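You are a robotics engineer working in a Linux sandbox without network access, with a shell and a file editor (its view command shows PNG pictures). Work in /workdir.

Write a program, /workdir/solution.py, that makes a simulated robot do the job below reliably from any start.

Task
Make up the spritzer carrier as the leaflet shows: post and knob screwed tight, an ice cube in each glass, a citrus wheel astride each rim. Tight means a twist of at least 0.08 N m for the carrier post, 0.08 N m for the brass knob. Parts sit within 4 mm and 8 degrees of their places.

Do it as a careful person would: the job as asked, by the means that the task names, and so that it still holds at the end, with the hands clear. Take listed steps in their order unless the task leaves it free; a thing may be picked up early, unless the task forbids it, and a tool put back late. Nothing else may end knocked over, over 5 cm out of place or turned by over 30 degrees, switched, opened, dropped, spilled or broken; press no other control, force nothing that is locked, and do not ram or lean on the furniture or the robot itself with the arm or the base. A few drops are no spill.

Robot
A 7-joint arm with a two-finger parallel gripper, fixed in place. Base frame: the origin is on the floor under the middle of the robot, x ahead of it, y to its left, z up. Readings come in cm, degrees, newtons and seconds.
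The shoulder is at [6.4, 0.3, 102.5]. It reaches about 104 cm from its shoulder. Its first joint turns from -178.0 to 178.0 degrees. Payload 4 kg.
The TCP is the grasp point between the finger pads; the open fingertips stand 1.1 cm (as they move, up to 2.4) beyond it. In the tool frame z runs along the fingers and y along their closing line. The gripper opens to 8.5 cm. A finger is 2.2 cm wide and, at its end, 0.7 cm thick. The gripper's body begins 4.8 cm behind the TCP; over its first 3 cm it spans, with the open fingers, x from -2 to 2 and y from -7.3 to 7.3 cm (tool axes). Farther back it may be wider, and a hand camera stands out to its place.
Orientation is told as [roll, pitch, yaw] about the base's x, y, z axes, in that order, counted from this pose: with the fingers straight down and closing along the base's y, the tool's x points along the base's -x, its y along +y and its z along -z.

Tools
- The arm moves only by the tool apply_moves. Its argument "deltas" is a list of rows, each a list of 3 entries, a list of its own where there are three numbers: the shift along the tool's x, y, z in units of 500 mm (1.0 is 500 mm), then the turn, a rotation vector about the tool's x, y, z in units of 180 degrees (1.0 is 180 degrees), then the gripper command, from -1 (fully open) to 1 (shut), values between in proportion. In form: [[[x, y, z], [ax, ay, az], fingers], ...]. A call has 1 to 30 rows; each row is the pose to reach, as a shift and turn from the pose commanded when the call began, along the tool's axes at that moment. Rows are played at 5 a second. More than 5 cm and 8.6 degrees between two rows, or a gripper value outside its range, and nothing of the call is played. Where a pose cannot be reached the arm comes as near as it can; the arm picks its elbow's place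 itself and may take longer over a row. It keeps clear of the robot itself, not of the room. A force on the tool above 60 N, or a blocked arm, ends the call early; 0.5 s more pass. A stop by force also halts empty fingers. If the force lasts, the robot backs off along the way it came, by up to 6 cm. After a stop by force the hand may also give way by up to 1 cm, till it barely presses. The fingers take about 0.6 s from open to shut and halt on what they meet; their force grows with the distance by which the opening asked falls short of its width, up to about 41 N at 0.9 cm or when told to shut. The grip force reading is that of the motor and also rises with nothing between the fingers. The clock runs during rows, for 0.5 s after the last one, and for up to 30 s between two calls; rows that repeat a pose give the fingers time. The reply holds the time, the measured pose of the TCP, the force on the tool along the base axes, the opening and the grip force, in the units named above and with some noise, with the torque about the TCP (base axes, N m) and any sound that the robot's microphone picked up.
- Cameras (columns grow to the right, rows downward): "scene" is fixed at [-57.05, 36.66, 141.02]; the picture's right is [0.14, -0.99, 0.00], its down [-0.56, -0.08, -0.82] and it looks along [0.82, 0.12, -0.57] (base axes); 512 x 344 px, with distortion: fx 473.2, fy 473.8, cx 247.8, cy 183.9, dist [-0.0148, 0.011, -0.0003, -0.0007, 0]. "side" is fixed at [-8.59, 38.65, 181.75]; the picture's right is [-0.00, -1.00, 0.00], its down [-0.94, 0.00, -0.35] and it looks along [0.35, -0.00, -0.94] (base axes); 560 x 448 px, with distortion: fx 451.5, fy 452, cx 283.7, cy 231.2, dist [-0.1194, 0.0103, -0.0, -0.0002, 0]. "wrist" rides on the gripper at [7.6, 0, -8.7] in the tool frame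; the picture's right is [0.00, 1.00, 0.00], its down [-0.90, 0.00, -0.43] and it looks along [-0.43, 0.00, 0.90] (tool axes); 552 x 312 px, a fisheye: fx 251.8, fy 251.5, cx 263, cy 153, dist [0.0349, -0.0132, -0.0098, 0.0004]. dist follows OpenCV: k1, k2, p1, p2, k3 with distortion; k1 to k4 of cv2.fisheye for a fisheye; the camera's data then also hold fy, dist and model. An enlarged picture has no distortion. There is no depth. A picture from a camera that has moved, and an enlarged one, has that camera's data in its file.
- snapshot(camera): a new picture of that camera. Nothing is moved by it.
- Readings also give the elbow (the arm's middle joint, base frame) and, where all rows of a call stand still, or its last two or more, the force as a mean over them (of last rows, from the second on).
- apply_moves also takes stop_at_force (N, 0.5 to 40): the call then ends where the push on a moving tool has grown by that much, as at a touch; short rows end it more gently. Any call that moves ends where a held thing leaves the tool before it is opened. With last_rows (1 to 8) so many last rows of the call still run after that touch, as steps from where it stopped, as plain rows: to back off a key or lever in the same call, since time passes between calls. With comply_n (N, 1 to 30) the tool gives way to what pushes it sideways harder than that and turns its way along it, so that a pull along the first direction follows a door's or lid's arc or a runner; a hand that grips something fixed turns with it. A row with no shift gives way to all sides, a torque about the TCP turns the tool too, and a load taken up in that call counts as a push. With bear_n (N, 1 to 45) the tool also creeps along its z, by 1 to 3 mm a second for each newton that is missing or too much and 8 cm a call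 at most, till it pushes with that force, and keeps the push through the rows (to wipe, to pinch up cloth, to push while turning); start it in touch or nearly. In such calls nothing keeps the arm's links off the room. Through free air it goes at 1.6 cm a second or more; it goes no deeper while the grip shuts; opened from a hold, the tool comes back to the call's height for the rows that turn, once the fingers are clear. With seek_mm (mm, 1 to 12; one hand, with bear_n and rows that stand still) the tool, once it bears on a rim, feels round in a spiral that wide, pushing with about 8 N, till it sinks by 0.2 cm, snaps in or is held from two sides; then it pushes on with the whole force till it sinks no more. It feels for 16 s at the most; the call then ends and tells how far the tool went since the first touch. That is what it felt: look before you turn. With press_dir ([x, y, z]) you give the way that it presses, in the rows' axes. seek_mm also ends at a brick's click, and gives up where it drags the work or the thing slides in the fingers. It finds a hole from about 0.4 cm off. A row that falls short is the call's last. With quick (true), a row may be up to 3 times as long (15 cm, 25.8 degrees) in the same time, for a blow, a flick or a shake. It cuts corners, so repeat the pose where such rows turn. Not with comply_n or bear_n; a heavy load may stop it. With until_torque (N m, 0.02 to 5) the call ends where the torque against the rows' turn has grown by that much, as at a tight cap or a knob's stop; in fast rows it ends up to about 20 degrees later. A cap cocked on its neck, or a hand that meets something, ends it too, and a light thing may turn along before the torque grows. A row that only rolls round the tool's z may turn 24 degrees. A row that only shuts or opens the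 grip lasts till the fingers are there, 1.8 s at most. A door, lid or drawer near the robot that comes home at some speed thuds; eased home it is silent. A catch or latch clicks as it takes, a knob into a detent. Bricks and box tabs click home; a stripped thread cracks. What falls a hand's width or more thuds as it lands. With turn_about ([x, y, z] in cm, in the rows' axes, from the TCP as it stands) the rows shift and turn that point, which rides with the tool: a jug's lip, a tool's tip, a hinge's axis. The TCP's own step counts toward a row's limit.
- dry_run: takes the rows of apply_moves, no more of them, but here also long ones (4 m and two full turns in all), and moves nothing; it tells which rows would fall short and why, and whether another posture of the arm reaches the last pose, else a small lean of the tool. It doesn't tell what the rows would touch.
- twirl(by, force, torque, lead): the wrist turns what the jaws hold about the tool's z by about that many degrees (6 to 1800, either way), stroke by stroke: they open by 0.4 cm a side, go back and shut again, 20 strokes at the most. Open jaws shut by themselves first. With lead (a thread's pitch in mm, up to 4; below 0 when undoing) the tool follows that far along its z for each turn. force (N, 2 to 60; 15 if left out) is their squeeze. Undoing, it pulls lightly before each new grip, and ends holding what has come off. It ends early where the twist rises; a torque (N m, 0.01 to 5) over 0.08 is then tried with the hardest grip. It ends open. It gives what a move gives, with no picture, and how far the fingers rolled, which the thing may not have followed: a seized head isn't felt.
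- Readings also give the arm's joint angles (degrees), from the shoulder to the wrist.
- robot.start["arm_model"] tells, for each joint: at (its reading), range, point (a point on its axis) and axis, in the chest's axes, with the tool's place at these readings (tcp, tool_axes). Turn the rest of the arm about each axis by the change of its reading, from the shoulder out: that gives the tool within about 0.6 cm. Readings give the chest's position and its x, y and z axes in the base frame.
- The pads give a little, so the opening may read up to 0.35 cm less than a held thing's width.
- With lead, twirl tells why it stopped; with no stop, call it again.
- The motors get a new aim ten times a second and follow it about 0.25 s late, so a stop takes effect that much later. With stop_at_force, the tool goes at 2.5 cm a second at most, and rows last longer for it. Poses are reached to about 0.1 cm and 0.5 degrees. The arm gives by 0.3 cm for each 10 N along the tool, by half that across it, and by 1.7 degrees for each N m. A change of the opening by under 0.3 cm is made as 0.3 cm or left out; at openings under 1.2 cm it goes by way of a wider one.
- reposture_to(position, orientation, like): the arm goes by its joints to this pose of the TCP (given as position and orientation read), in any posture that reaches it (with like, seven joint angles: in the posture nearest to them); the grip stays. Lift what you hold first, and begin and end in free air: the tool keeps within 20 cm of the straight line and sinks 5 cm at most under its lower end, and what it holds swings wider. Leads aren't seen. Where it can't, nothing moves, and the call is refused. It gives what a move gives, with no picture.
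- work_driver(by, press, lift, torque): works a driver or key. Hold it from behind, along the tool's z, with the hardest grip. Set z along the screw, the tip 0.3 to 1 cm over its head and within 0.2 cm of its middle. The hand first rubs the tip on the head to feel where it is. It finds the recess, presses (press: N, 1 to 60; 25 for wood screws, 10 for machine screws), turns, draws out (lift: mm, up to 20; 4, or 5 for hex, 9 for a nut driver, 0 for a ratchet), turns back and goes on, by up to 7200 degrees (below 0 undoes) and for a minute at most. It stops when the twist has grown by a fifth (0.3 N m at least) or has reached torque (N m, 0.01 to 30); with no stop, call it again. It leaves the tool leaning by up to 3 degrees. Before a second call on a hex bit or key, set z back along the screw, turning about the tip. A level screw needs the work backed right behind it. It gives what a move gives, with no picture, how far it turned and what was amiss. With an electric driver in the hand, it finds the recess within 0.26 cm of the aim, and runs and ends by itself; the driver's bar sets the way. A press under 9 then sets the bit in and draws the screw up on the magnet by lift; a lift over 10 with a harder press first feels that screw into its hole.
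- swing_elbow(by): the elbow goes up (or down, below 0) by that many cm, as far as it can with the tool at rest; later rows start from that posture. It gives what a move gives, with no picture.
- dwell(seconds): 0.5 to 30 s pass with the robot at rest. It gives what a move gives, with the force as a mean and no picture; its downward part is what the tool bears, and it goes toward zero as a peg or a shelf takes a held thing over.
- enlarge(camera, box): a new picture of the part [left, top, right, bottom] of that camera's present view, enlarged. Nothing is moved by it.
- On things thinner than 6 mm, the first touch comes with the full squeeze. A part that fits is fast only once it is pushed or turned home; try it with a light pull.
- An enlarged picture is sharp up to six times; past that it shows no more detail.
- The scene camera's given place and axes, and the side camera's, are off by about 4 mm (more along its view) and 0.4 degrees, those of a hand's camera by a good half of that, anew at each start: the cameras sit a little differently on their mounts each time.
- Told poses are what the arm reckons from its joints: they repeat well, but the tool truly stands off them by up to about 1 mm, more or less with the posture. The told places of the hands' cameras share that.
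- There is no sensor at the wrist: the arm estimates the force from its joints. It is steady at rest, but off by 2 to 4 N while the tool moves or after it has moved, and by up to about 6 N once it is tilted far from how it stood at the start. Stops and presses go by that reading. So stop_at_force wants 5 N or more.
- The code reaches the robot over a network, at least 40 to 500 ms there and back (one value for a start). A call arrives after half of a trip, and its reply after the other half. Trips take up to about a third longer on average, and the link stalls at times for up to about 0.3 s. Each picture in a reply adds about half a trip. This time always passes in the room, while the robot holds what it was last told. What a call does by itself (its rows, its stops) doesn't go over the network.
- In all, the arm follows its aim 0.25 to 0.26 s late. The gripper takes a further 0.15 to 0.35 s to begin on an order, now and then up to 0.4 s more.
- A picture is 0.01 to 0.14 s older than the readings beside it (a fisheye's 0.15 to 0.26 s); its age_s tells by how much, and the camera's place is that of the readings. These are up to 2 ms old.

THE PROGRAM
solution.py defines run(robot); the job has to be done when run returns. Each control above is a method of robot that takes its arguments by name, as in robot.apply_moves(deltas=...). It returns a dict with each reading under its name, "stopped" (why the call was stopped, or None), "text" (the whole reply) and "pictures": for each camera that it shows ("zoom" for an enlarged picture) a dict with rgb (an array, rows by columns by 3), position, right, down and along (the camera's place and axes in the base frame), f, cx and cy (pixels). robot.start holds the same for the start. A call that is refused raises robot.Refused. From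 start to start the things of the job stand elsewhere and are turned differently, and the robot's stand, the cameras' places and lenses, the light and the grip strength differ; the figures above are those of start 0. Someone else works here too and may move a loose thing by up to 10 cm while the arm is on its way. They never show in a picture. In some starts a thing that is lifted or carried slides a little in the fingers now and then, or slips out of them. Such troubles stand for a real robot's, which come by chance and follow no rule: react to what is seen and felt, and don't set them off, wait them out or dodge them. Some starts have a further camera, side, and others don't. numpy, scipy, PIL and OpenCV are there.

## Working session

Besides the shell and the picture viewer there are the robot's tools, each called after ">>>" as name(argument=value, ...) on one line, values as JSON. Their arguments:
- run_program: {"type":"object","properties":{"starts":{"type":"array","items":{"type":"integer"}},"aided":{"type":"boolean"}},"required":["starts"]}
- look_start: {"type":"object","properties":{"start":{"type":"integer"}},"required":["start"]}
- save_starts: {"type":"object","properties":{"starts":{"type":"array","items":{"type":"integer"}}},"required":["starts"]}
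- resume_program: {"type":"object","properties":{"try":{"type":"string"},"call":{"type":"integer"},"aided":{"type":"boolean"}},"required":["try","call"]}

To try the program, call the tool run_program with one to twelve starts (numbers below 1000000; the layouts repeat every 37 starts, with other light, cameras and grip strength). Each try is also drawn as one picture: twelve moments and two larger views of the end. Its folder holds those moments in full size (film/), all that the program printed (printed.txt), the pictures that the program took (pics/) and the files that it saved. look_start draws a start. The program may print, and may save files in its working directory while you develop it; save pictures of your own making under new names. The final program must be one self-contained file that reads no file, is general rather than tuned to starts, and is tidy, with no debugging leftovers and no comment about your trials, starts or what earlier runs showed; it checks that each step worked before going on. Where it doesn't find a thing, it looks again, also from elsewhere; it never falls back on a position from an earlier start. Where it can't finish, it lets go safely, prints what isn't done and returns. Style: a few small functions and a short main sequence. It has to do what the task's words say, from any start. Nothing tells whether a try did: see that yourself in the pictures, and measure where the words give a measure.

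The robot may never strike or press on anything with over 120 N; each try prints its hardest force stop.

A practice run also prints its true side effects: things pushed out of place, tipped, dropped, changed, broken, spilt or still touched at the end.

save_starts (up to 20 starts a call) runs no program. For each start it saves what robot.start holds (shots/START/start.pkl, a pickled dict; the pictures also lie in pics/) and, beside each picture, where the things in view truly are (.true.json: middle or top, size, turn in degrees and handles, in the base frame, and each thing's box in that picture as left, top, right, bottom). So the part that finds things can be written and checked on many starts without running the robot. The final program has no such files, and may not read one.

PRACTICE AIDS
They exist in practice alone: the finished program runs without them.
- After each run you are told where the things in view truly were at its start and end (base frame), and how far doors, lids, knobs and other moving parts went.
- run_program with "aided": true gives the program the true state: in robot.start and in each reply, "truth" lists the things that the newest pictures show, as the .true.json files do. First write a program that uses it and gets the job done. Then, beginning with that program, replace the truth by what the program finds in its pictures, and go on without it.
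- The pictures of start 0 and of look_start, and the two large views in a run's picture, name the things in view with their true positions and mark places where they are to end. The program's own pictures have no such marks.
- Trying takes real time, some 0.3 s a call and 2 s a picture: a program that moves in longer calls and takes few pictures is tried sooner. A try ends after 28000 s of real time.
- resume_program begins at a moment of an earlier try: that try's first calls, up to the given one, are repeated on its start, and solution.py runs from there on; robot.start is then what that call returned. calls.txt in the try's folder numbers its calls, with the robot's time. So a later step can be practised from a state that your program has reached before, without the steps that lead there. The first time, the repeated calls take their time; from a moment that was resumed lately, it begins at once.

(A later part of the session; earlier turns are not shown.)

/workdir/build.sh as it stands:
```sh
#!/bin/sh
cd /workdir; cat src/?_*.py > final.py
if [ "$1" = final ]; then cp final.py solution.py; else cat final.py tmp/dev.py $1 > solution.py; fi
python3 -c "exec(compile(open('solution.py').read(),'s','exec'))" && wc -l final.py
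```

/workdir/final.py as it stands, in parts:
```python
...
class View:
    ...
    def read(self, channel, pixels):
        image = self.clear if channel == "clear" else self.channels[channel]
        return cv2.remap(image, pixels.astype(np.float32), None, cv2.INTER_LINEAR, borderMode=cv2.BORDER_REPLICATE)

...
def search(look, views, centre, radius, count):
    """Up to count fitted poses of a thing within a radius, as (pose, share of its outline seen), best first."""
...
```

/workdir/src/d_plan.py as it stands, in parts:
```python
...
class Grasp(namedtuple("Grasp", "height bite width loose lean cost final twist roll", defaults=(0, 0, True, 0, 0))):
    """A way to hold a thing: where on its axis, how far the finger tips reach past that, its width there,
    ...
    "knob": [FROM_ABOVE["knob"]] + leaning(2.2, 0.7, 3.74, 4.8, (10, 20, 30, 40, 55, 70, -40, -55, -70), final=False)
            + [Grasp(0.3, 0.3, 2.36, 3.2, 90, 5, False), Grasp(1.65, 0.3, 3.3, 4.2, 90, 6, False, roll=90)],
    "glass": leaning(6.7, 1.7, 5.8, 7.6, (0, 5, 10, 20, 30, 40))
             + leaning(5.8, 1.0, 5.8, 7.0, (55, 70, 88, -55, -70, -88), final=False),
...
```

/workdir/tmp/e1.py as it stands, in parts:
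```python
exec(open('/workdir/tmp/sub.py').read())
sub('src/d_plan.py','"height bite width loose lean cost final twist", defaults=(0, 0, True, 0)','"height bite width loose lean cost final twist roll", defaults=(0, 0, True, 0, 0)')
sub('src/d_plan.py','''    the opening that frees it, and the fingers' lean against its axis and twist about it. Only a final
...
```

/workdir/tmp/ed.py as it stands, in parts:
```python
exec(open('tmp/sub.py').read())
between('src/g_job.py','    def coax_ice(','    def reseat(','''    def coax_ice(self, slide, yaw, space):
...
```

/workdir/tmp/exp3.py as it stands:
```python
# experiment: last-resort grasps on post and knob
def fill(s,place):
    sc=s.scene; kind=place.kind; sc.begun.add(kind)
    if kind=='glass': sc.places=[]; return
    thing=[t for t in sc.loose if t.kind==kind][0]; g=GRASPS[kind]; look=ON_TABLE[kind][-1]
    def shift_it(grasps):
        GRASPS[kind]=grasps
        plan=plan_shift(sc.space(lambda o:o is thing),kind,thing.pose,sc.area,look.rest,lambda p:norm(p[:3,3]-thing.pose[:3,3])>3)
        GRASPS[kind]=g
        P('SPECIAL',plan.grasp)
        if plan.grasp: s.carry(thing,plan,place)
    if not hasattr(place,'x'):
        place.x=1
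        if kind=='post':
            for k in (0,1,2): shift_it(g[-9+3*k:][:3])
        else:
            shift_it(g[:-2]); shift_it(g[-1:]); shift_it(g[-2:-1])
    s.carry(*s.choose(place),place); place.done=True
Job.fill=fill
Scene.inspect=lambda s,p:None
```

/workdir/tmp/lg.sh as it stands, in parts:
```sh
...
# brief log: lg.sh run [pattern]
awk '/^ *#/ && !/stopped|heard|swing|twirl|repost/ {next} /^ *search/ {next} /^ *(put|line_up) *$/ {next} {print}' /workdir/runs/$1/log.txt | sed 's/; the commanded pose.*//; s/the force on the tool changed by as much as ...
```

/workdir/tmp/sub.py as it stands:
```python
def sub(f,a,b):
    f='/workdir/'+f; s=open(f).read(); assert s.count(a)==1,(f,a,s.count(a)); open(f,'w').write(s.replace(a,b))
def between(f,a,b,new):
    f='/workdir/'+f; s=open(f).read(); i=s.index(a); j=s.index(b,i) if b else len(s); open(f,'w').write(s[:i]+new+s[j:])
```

>>> run_program(starts=[182,185])

```text
start 182: the program ran to its end; ended at 297 s after 125 calls; force stops 0; side effects: none; picture: runs/081_start182/film.png
truly, at the start (base frame, cm): spritzer carrier middle [44.8, 41.4, 76.0], turned -48.0 degrees; spritzer glass middle [32.1, 56.2, 78.2], turned -119.0 degrees; berry ice cube middle [49.4, 16.9, 75.9], turned -61.0 degrees; lime wheel middle [63.2, 32.8, 76.9], turned 28.0 degrees; spritzer glass middle [7.0, 58.7, 78.2], turned 65.0 degrees; berry ice cube middle [52.9, 12.0, 75.9], turned -57.0 degrees; lemon wheel middle [65.6, 28.2, 76.9], turned 28.0 degrees; spritzer glass middle [18.0, 72.9, 78.2], turned 143.0 degrees; berry ice cube middle [54.3, 20.3, 75.9], turned -53.0 degrees; lime wheel middle [68.1, 23.6, 76.9], turned 28.0 degrees; spritzer glass middle [26.1, 30.3, 78.2], turned -57.0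 degrees; berry ice cube middle [57.8, 15.4, 75.9], turned -49.0 degrees; lemon wheel middle [70.5, 19.0, 76.9], turned 28.0 degrees; carrier post middle [20.6, 54.6, 75.4], turned 129.0 degrees; brass knob middle [18.1, 42.2, 75.6], turned 42.0 degrees; ice dish middle [53.6, 16.1, 74.6], turned -55.0 degrees
truly, at the end (base frame, cm): spritzer carrier middle [44.8, 41.4, 76.0], turned -48.0 degrees; spritzer glass middle [32.1, 56.2, 78.2], turned -119.0 degrees; berry ice cube middle [49.4, 16.9, 75.9], turned -61.0 degrees; lime wheel middle [63.2, 32.8, 76.9], turned 28.0 degrees; spritzer glass middle [7.0, 58.7, 78.2], turned 65.0 degrees; berry ice cube middle [52.9, 12.0, 75.9], turned -57.0 degrees; lemon wheel middle [65.6, 28.2, 76.9], turned 28.0 degrees; spritzer glass middle [18.0, 72.9, 78.2], turned 143.0 degrees; berry ice cube middle [54.3, 20.3, 75.9], turned -53.0 degrees; lime wheel middle [68.1, 23.6, 76.9], turned 28.0 degrees; spritzer glass middle [26.1, 30.3, 78.2], turned -57.0 degrees; berry ice cube middle [57.8, 15.4, 75.9], turned -49.0 degrees; lemon wheel middle [70.5, 19.0, 76.9], turned 28.0 degrees; carrier post middle [44.8, 41.4, 83.9], turned -103.0 degrees; brass knob middle [18.2, 54.8, 75.7], turned -13.0 degrees
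0 done 137 s  ['make_room']

start 185: the program ran to its end; ended at 273 s after 121 calls; force stops 0; side effects: none; picture: runs/081_start185/film.png
truly, at the start (base frame, cm): spritzer carrier middle [23.4, 37.8, 76.0], turned -134.0 degrees; spritzer glass middle [-5.1, 58.3, 78.2], turned -19.0 degrees; berry ice cube middle [31.4, 22.4, 75.9], turned -46.0 degrees; lime wheel middle [51.7, 37.2, 76.9], turned 28.0 degrees; spritzer glass middle [8.3, 77.5, 78.2], turned -112.0 degrees; berry ice cube middle [36.0, 18.6, 75.9], turned -42.0 degrees; lemon wheel middle [54.1, 32.6, 76.9], turned 28.0 degrees; spritzer glass middle [15.5, 52.7, 78.2], turned 99.0 degrees; berry ice cube middle [35.2, 27.0, 75.9], turned -38.0 degrees; lime wheel middle [56.5, 28.0, 76.9], turned 28.0 degrees; spritzer glass middle [8.4, 59.4, 78.2], turned -35.0 degrees; berry ice cube middle [39.9, 23.2, 75.9], turned -34.0 degrees; lemon wheel middle [59.0, 23.4, 76.9], turned 28.0 degrees; carrier post middle [35.7, 51.1, 75.4], turned 129.0 degrees; brass knob middle [21.5, 63.2, 75.6], turned -137.0 degrees; ice dish middle [35.6, 22.8, 74.6], turned -40.0 degrees
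truly, at the end (base frame, cm): spritzer carrier middle [23.4, 37.8, 76.0], turned -134.0 degrees; spritzer glass middle [-5.1, 58.3, 78.2], turned -19.0 degrees; berry ice cube middle [31.4, 22.4, 75.9], turned -46.0 degrees; lime wheel middle [51.7, 37.2, 76.9], turned 28.0 degrees; spritzer glass middle [8.3, 77.5, 78.2], turned -112.0 degrees; berry ice cube middle [36.0, 18.6, 75.9], turned -42.0 degrees; lemon wheel middle [54.1, 32.6, 76.9], turned 28.0 degrees; spritzer glass middle [15.5, 52.7, 78.2], turned 99.0 degrees; berry ice cube middle [35.2, 27.0, 75.9], turned -38.0 degrees; lime wheel middle [56.5, 28.0, 76.9], turned 28.0 degrees; spritzer glass middle [8.4, 59.4, 78.2], turned -35.0 degrees; berry ice cube middle [39.9, 23.2, 75.9], turned -34.0 degrees; lemon wheel middle [59.0, 23.4, 76.9], turned 28.0 degrees; carrier post middle [23.4, 37.8, 83.9], turned -160.0 degrees; brass knob middle [25.3, 60.1, 75.6], turned -146.0 degrees; leaflet middle [50.1, 61.4, 87.3], turned -45.0 degrees
0 done 134 s  []
```

```bash
cd /workdir && for s in 182 185; do echo == $s; grep "SPECIAL\|sight\|measure_held\|close_on\|TROUBLE\|make_room\|apply_m 5 .*gap [0-9.]* [1-9][0-9]\." runs/081_start$s/log.txt | grep -v "^ *#.*F.*zzz" | sed 's/ F \[.*\] gap/ gap/; s/ q[0-9]*,.*//' | cut -c1-150 | awk '!/apply_m/ || prev ~ /sight/ {print} {prev=$0}'; done
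```

```text
== 182
SPECIAL Grasp(height=0.7, bite=0.4, width=2.96, loose=3.76, lean=-70, cost=5, final=False, twist=0, roll=0)
close_on post (24.77 49.34 75.52|129.3 t91.6) cost 6.6 (0.7, 0.4, 2.96, 3.76, -70, 5, False, 0, 0)
 -> sight 0.97 [ 20.39  54.84  75.37] 
 #30 apply_m 5  t 64.2 r29 [24.0, 50.46, 77.25] gap 3.0 37.5
 -> measure_held q0.94,0.93,0.94,0.94 [ 20.14  56.42  79.4 ] vs plan [-0.05 -0.02 -0.03  0.07 -0.29  0.31] 
SPECIAL Grasp(height=3.2, bite=0.4, width=1.76, loose=2.56, lean=-70, cost=5, final=False, twist=0, roll=0)
close_on post (21.87 63.26 75.50|-104.1 t91.0) cost 6.4 (3.2, 0.4, 1.76, 2.56, -70, 5, False, 0, 0)
 -> sight 0.97 [ 20.39  56.48  75.42] 
 #43 apply_m 5  t 94.3 r44 [20.84, 59.58, 77.3] gap 1.82 37.4
 -> measure_held q0.95,0.95,0.95,0.95 [ 20.28  54.34  79.26] vs plan [-0.07 -0.04  0.09  0.2  -0.16 -0.16] 
SPECIAL Grasp(height=11.6, bite=0.4, width=2.54, loose=3.34, lean=90, cost=5, final=False, twist=0, roll=0)
close_on post (16.81 60.53 75.50|-59.6 t91.0) cost 7.2 (11.6, 0.4, 2.54, 3.34, 90, 5, False, 0, 0)
 -> sight 0.96 [ 20.59  54.73  75.37] 
 #58 apply_m 5  t 129.4 r58 [22.93, 50.69, 77.23] gap 2.57 37.0
 -> measure_held q0.95,0.95,0.95,0.09 [ 20.19  56.35  79.43] vs plan [ 0.02 -0.   -0.11 -0.3   0.19  0.15] 
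close_on post (21.87 63.26 75.50|-104.1 t91.0) cost 3.8 (6.5, 0.5, 1.76, 2.8600000000000003, -80, 0, True, 0, 0)
 -> sight 0.97 [ 19.86  56.54  75.42] 
 #73 apply_m 5  t 164.8 r74 [19.92, 56.75, 77.3] gap 1.82 36.6
  -> measure_held q0.68,0.68,0.36,0.22 [ 44.64  41.46  88.56] vs plan [-0.12 -0.02  0.03  0.2  -0.18 -0.01] 
SPECIAL Grasp(height=2.2, bite=0.7, width=3.74, loose=4.8, lean=20, cost=1.6666666666666667, final=False, twist=0, roll=0)
close_on knob (18.01 42.23 74.00|0.0 t0.0) cost 2.9 (2.2, 0.7, 3.74, 4.8, 20, 1.6666666666666667, False, 0, 0)
 -> sight 0.85 [ 18.1   42.26  76.04] 
 #90 apply_m 5  t 204.8 r91 [17.59, 42.25, 77.6] gap 3.8 37.3
 -> measure_held q0.82,0.82,0.09,0.11 [ 18.36  54.4   79.83] vs plan [-0.03 -0.01 -0.06  0.07 -0.19  0.1 ] 
SPECIAL Grasp(height=1.65, bite=0.3, width=3.3, loose=4.2, lean=90, cost=6, final=False, twist=0, roll=90)
close_on knob (17.43 55.97 75.09|-57.6 t66.0) cost 9.2 (1.65, 0.3, 3.3, 4.2, 90, 6, False, 0, 90)
 -> sight 0.65 [ 18.74  54.72  75.87] 
 #104 apply_m 5  t 243.4 r108 [17.92, 55.75, 77.52] gap 3.33 37.2
 -> measure_held q0.51,0.49,0.49,0.47 [ 22.1   48.32  79.64] vs plan [ 0.05  0.11  0.27  0.09 -0.13  0.15] 
SPECIAL None
make_room 
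close_on knob (22.71 50.13 75.09|-108.4 t66.0) cost 3.0 (2.2, 0.7, 3.74, 4.8, -70, 3, False, 0, 0)
 -> sight 0.62 [ 22.16  48.16  75.92] 
 #117 apply_m 5  t 278.8 r129 [22.18, 48.12, 77.51] gap 3.8 36.4
 -> measure_held q0.75,0.75,0.75,0.19 [ 18.43  54.32  79.76] vs plan [ 0.   -0.04  0.1  -0.16 -0.04  0.12] 
== 185
SPECIAL Grasp(height=0.7, bite=0.4, width=2.96, loose=3.76, lean=90, cost=5, final=False, twist=0, roll=0)
close_on post (39.99 45.91 75.49|129.5 t91.3) cost 5.0 (0.7, 0.4, 2.96, 3.76, 90, 5, False, 0, 0)
 -> sight 0.97 [ 35.49  51.25  75.31] 
 #29 apply_m 5  t 55.0 r29 [39.45, 46.42, 77.41] gap 2.99 43.3
 -> measure_held q0.97,0.97,0.97,0.97 [ 39.36  45.95  79.44] vs plan [ 0.03 -0.03 -0.01 -0.2   0.19 -0.12] 
SPECIAL Grasp(height=3.2, bite=0.4, width=1.76, loose=2.56, lean=90, cost=5, final=False, twist=0, roll=0)
close_on post (33.59 50.09 75.50|-35.7 t91.0) cost 5.0 (3.2, 0.4, 1.76, 2.56, 90, 5, False, 0, 0)
 -> sight 0.97 [ 39.25  45.86  75.4 ] 
 #41 apply_m 5  t 82.6 r43 [36.15, 48.05, 77.44] gap 1.77 43.0
 -> measure_held q0.96,0.96,0.96,0.96 [ 38.91  48.35  79.33] vs plan [-0.01 -0.01 -0.05 -0.2  -0.3  -0.02] 
SPECIAL Grasp(height=11.6, bite=0.4, width=2.54, loose=3.34, lean=90, cost=5, final=False, twist=0, roll=0)
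close_on post (44.64 44.33 75.50|145.5 t91.0) cost 5.0 (11.6, 0.4, 2.54, 3.34, 90, 5, False, 0, 0)
 -> sight 0.97 [ 38.98  48.45  75.36] 
 #55 apply_m 5  t 114.1 r57 [35.12, 51.06, 77.2] gap 2.55 42.6
 -> measure_held q0.94,0.94,0.94,0.94 [ 39.35  46.01  79.41] vs plan [ 0.01 -0.03 -0.13  0.2   0.11 -0.08] 
close_on post (33.59 50.09 75.50|-35.7 t91.0) cost 2.1 (6.5, 0.5, 1.76, 2.8600000000000003, -50, 0, True, 0, 0)
 -> sight 0.96 [ 39.07  45.71  75.37] 
 #69 apply_m 5  t 151.7 r74 [39.62, 45.34, 76.8] gap 1.77 42.7
  -> measure_held q0.77,0.80,0.60,0.48 [ 23.47  37.69  88.42] vs plan [-0.02 -0.03 -0.05 -0.16  0.05  0.07] 
SPECIAL Grasp(height=2.2, bite=0.7, width=3.74, loose=4.8, lean=40, cost=3, final=False, twist=0, roll=0)
close_on knob (21.48 63.25 74.00|0.0 t0.0) cost 4.3 (2.2, 0.7, 3.74, 4.8, 40, 3, False, 0, 0)
 -> sight 0.74 [ 21.48  63.2   76.04] 
 #86 apply_m 5  t 188.2 r91 [22.17, 62.49, 77.41] gap 3.8 43.4
 -> measure_held q0.95,0.95,0.07,0.05 [ 40.66  46.02  79.86] vs plan [-0.01 -0.01 -0.1  -0.    0.22 -0.  ] 
SPECIAL Grasp(height=1.65, bite=0.3, width=3.3, loose=4.2, lean=90, cost=6, final=False, twist=0, roll=90)
close_on knob (42.56 46.36 75.09|-172.3 t66.0) cost 9.2 (1.65, 0.3, 3.3, 4.2, 90, 6, False, 0, 90)
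 -> sight 0.64 [ 41.1   45.57  75.9 ] 
 #100 apply_m 5  t 220.7 r106 [42.42, 45.4, 77.49] gap 3.31 43.3
 -> measure_held q0.62,0.62,0.62,0.57 [ 24.73  60.03  79.79] vs plan [-0.04  0.02  0.02 -0.24  0.14 -0.06] 
SPECIAL None
close_on knob (26.41 60.85 75.09|-152.6 t66.0) cost 6.5 (2.2, 0.7, 3.74, 4.8, 55, 3, False, 0, 0)
 -> sight 0.89 [ 24.78  60.    75.84] 
 #113 apply_m 5  t 254.5 r125 [24.39, 59.81, 77.47] gap 3.8 42.6
 -> measure_held q0.75,0.79,0.81,0.88 [ 24.9   60.28  79.77] vs plan [-0.14 -0.01  0.31 -0.05  0.29 -0.26] 
```

```bash
cd /workdir && cat > tmp/e.py <<'EOF'
exec(open('tmp/sub.py').read())
sub('src/d_plan.py','''            + [Grasp(0.3, 0.3, 2.36, 3.2, 90, 5, False), Grasp(1.65, 0.3, 3.3, 4.2, 90, 6, False, roll=90)],
''','''            + [Grasp(1.65, 0.3, 3.3, 4.2, 90, 6, False, roll=roll) for roll in (90, -90)]
            + [Grasp(0.3, 0.3, 2.36, 3.2, lean, 5, False) for lean in (90, -90)],
''')
sub('tmp/exp3.py',"for k in (0,1,2): shift_it(g[-9+3*k:][:3])","pass")
sub('tmp/exp3.py',"shift_it(g[:-2]); shift_it(g[-1:]); shift_it(g[-2:-1])","shift_it(g[:-4]); shift_it(g[-2:]); shift_it(g[-2:])")
EOF
python3 tmp/e.py && ./build.sh tmp/exp3.py
```

```text
1550 final.py
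```

>>> run_program(starts=[182,185])

```text
start 182: the program ran to its end; ended at 292 s after 139 calls; force stops 0; side effects: none; picture: runs/082_start182/film.png
truly, at the start (base frame, cm): spritzer carrier middle [44.8, 41.4, 76.0], turned -48.0 degrees; spritzer glass middle [32.1, 56.2, 78.2], turned -119.0 degrees; berry ice cube middle [49.4, 16.9, 75.9], turned -61.0 degrees; lime wheel middle [63.2, 32.8, 76.9], turned 28.0 degrees; spritzer glass middle [7.0, 58.7, 78.2], turned 65.0 degrees; berry ice cube middle [52.9, 12.0, 75.9], turned -57.0 degrees; lemon wheel middle [65.6, 28.2, 76.9], turned 28.0 degrees; spritzer glass middle [18.0, 72.9, 78.2], turned 143.0 degrees; berry ice cube middle [54.3, 20.3, 75.9], turned -53.0 degrees; lime wheel middle [68.1, 23.6, 76.9], turned 28.0 degrees; spritzer glass middle [26.1, 30.3, 78.2], turned -57.0 degrees; berry ice cube middle [57.8, 15.4, 75.9], turned -49.0 degrees; lemon wheel middle [70.5, 19.0, 76.9], turned 28.0 degrees; carrier post middle [20.6, 54.6, 75.4], turned 129.0 degrees; brass knob middle [18.1, 42.2, 75.6], turned 42.0 degrees; ice dish middle [53.6, 16.1, 74.6], turned -55.0 degrees
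truly, at the end (base frame, cm): spritzer carrier middle [44.7, 41.4, 76.0], turned -48.0 degrees; spritzer glass middle [32.1, 56.2, 78.2], turned -119.0 degrees; berry ice cube middle [49.4, 16.9, 75.9], turned -61.0 degrees; lime wheel middle [63.2, 32.8, 76.9], turned 28.0 degrees; spritzer glass middle [7.0, 58.7, 78.2], turned 65.0 degrees; berry ice cube middle [52.9, 12.0, 75.9], turned -57.0 degrees; lemon wheel middle [65.6, 28.2, 76.9], turned 28.0 degrees; spritzer glass middle [18.0, 72.9, 78.2], turned 143.0 degrees; berry ice cube middle [54.3, 20.3, 75.9], turned -53.0 degrees; lime wheel middle [68.1, 23.6, 76.9], turned 28.0 degrees; spritzer glass middle [26.1, 30.3, 78.2], turned -57.0 degrees; berry ice cube middle [57.8, 15.4, 75.9], turned -49.0 degrees; lemon wheel middle [70.5, 19.0, 76.9], turned 28.0 degrees; carrier post middle [44.7, 41.4, 83.9], turned -7.0 degrees; brass knob middle [18.3, 54.9, 75.6], turned 37.0 degrees
0 done 136 s  [':close_on something is in the way of the post']

start 185: the program ran to its end; ended at 152 s after 68 calls; force stops 0; side effects: none; picture: runs/082_start185/film.png
truly, at the start (base frame, cm): spritzer carrier middle [23.4, 37.8, 76.0], turned -134.0 degrees; spritzer glass middle [-5.1, 58.3, 78.2], turned -19.0 degrees; berry ice cube middle [31.4, 22.4, 75.9], turned -46.0 degrees; lime wheel middle [51.7, 37.2, 76.9], turned 28.0 degrees; spritzer glass middle [8.3, 77.5, 78.2], turned -112.0 degrees; berry ice cube middle [36.0, 18.6, 75.9], turned -42.0 degrees; lemon wheel middle [54.1, 32.6, 76.9], turned 28.0 degrees; spritzer glass middle [15.5, 52.7, 78.2], turned 99.0 degrees; berry ice cube middle [35.2, 27.0, 75.9], turned -38.0 degrees; lime wheel middle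 [56.5, 28.0, 76.9], turned 28.0 degrees; spritzer glass middle [8.4, 59.4, 78.2], turned -35.0 degrees; berry ice cube middle [39.9, 23.2, 75.9], turned -34.0 degrees; lemon wheel middle [59.0, 23.4, 76.9], turned 28.0 degrees; carrier post middle [35.7, 51.1, 75.4], turned 129.0 degrees; brass knob middle [21.5, 63.2, 75.6], turned -137.0 degrees; ice dish middle [35.6, 22.8, 74.6], turned -40.0 degrees
truly, at the end (base frame, cm): spritzer carrier middle [23.4, 37.8, 76.0], turned -133.0 degrees; spritzer glass middle [-5.1, 58.3, 78.2], turned -19.0 degrees; berry ice cube middle [31.4, 22.4, 75.9], turned -46.0 degrees; lime wheel middle [51.7, 37.2, 76.9], turned 28.0 degrees; spritzer glass middle [8.3, 77.5, 78.2], turned -112.0 degrees; berry ice cube middle [36.0, 18.6, 75.9], turned -42.0 degrees; lemon wheel middle [54.1, 32.6, 76.9], turned 28.0 degrees; spritzer glass middle [15.5, 52.7, 78.2], turned 99.0 degrees; berry ice cube middle [35.2, 27.0, 75.9], turned -38.0 degrees; lime wheel middle [56.5, 28.0, 76.9], turned 28.0 degrees; spritzer glass middle [8.4, 59.4, 78.2], turned -35.0 degrees; berry ice cube middle [39.9, 23.2, 75.9], turned -34.0 degrees; lemon wheel middle [59.0, 23.4, 76.9], turned 28.0 degrees; carrier post middle [23.4, 37.8, 83.9], turned -33.0 degrees; brass knob middle [25.0, 60.3, 75.6], turned -159.0 degrees; leaflet middle [50.1, 61.4, 87.3], turned -45.0 degrees
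0 done 74 s  []
```

```bash
cd /workdir && for s in 182 185; do echo == $s; grep "SPECIAL\|sight\|measure_held\|close_on\|TROUBLE\|make_room\|apply_m 5 .*gap [0-9.]* [1-9][0-9]\." runs/082_start$s/log.txt | sed 's/ F \[.*\] gap/ gap/; s/ q[0-9]*,.*//' | cut -c1-120 | awk '!/apply_m/ || prev ~ /sight/ {print} {prev=$0}' | tail -n +10; done
```

```text
== 182
 -> sight 0.85 [ 18.09  42.23  76.04] 
 #87 apply_m 5  t 169.7 r82 [17.51, 42.27, 77.66] gap 3.8 36.9
 -> measure_held q0.83,0.82,0.04,0.01 [ 18.35  54.38  79.91] vs plan [-0.04 -0.03 -0.   -0.19 -0.01  0.01] 
SPECIAL Grasp(height=0.3, bite=0.3, width=2.36, loose=3.2, lean=-90, cost=5, final=False, twist=0, roll=0)
close_on knob (17.43 55.98 75.09|-57.6 t66.0) cost 9.0 (0.3, 0.3, 2.36, 3.2, -90, 5, False, 0, 0)
 -> sight 0.88 [ 18.84  54.73  75.86] 
 #102 apply_m 5  t 206.8 r97 [17.29, 56.67, 77.01] gap 2.24 36.7
 -> measure_held q0.92,0.44,0.03,0.12 [ 22.05  48.31  80.06] vs plan [-0.16 -0.02 -0.18 -0.14  0.12 -0.02] 
SPECIAL Grasp(height=0.3, bite=0.3, width=2.36, loose=3.2, lean=-90, cost=5, final=False, twist=0, roll=0)
close_on knob (22.70 50.13 75.09|-108.4 t66.0) cost 9.0 (0.3, 0.3, 2.36, 3.2, -90, 5, False, 0, 0)
 -> sight 0.87 [ 22.05  48.19  75.89] 
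 #116 apply_m 5  t 236.2 r111 [22.94, 50.55, 77.06] gap 2.24 36.6
 -> measure_held q0.93,0.16,0.16,0.08 [ 18.53  54.27  80.01] vs plan [-0.19 -0.02 -0.05 -0.17  0.09  0.1 ] 
close_on knob (17.43 55.98 75.09|-57.6 t66.0) cost 4.1 (2.2, 0.7, 3.74, 4.8, 20, 1.6666666666666667, False, 0, 0)
 -> sight 0.96 [ 18.65  54.25  75.96] 
 #131 apply_m 5  t 271.8 r127 [19.48, 53.24, 77.1] gap 3.83 36.8
 -> measure_held q0.73,0.73,0.76,0.77 [ 18.1   54.62  79.73] vs plan [-0.21 -0.02  0.24  0.01 -0.13  0.1 ] 
== 185
SPECIAL None
SPECIAL None
close_on knob (42.57 46.36 75.09|-172.3 t66.0) cost 5.3 (2.2, 0.7, 3.74, 4.8, -40, 3, False, 0, 0)
 -> sight 0.84 [ 40.99  45.44  75.85] 
 #60 apply_m 5  t 132.6 r64 [40.14, 45.21, 77.27] gap 3.8 43.2
 -> measure_held q0.60,0.60,0.07,0.04 [ 25.03  60.16  79.98] vs plan [ 0.01 -0.   -0.03  0.07  0.38 -0.18] 
```

```bash
cd /workdir && grep -B8 "TROUBLE" runs/082_start182/log.txt | grep -v "pic[0-9]" | cut -c1-200; grep -A75 "TROUBLE" runs/082_start182/log.txt | grep "adopt\|close_on\|sight\|-> survey" | cut -c1-160 | head -5;  grep -A6 "close_on post" runs/079_start182/log.txt | grep -v "pic[0-9]"| cut -c1-160 | head -7
```

```text
 #24 apply_m 30  t 54.3 r27 [23.24, 58.01, 95.78] F [-0.6, 0.7, 1.3] gap 8.51 0.1 q84,61,12,25,7,108,-85 
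 #25 apply_m 7  t 56.4 r27 [17.56, 59.94, 96.03] F [-1.0, 2.1, -2.3] gap 8.51 0.1 q92,64,19,21,5,111,-129 
 #26 apply_m 6  t 58.3 r30 [16.99, 58.73, 84.64] F [0.8, 1.3, -0.1] gap 8.51 0.0 q92,72,18,26,4,105,-133 
 -> sight 0.97 [ 20.36  54.84  75.39] 
 #28 apply_m 2  t 60.2 r31 [17.57, 58.3, 83.46] F [-0.8, 0.8, 0.2] gap 2.84 0.0 q92,71,18,29,4,102,-134 
 #29 apply_m 16 {'stop_at_force': 6} t 64.1 r32 [19.63, 55.64, 78.03] F [-1.5, 1.3, 0.5] gap 2.84 0.0 q93,70,18,44,4,89,-134 ['stopped in row 16: the force on the tool changed by as much as was asked;
 #30 apply_m 3 {'stop_at_force': 6} t 65.3 r33 [19.65, 55.66, 78.02] F [-1.1, 1.9, 0.1] gap 2.84 0.2 q93,70,18,44,4,89,-134 ['stopped in row 3: the force on the tool changed by as much as was asked; t
 TROUBLE in close_on something is in the way of the post
 TROUBLE in close_on something is in the way of the post
  -> adopt post [ 23.85  49.61  75.32] (28.91 44.73 75.46|136.0 t91.1) 
-> survey mount [-0.08  0.09 -0.06  0.04  0.06  0.03] carrier (44.72 41.41 74.00|132.0 t0.0) cube(49.35 16.85 74.50|29.0 t0.0) cube(52.81 11.96 74.50|32.7 t0.0)
close_on post (28.91 44.73 75.46|136.0 t91.1) cost 2.1 (6.5, 0.5, 1.76, 2.8600000000000003, -50, 0, True, 0, 0)
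 -> sight 0.96 [ 23.94  49.64  75.3 ] 
 close_on post (24.76 49.34 75.47|129.4 t91.6) cost 2.5 (6.5, 0.5, 1.76, 2.8600000000000003, -60, 0, True, 0, 0)
  #24 apply_m 30  t 54.3 r40 [23.2, 58.11, 95.82] F [-0.5, 0.9, 1.0] gap 8.51 0.1 q84,61,11,25,7,108,-85 
  #25 apply_m 7  t 56.4 r41 [17.55, 60.02, 96.04] F [-0.8, 1.5, -2.2] gap 8.51 0.1 q92,65,18,18,6,112,-129 
  #26 apply_m 6  t 58.3 r42 [17.04, 58.72, 84.57] F [0.4, 1.2, -0.5] gap 8.51 0.0 q92,72,18,25,5,105,-133 
  -> sight 0.97 [ 20.37  54.85  75.34] 
  #28 apply_m 2  t 60.2 r43 [17.52, 58.29, 83.26] F [-1.1, 1.2, 0.1] gap 2.84 0.0 q92,72,18,27,5,103,-134 
```

```bash
cd /workdir && ./build.sh && cat > tmp/cy.py <<'EOF'
import re,glob,sys
out=[]
for f in sorted(glob.glob('/workdir/runs/0[6-9]*/log.txt')+glob.glob('/workdir/runs/1*/log.txt')):
    v=[tuple(map(float,m.groups())) for l in open(f) if 'track_carrier' in l and (m:=re.search(r'\((-?[\d.]+) (-?[\d.]+) 74.00\|(-?[\d.]+)',l))]
    if len(v)>5: out.append((round(abs((v[-1][2]-v[0][2]+180)%360-180),1),round(((v[-1][0]-v[0][0])**2+(v[-1][1]-v[0][1])**2)**.5,1),f.split('/')[-2]))
print(len(out),sorted(out)[::-1][:12]); print(sorted(out,key=lambda o:-o[1])[:4])
EOF
python3 tmp/cy.py
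```

```text
1550 final.py
69 [(12.2, 0.1, '079_start182'), (11.8, 0.2, '079_start192'), (11.4, 0.1, '071_start165'), (11.1, 0.1, '069_start145'), (11.0, 0.1, '061_start145'), (9.8, 0.1, '072_start180'), (8.1, 0.1, '071_start169'), (7.8, 0.2, '070_start154'), (7.6, 0.1, '080_start189'), (7.5, 0.1, '071_start164'), (6.6, 0.1, '077_start177'), (6.3, 0.1, '061_start138')]
[(1.2, 0.2, '070_start151'), (7.8, 0.2, '070_start154'), (5.8, 0.2, '070_start158'), (3.0, 0.2, '072_start178')]
```

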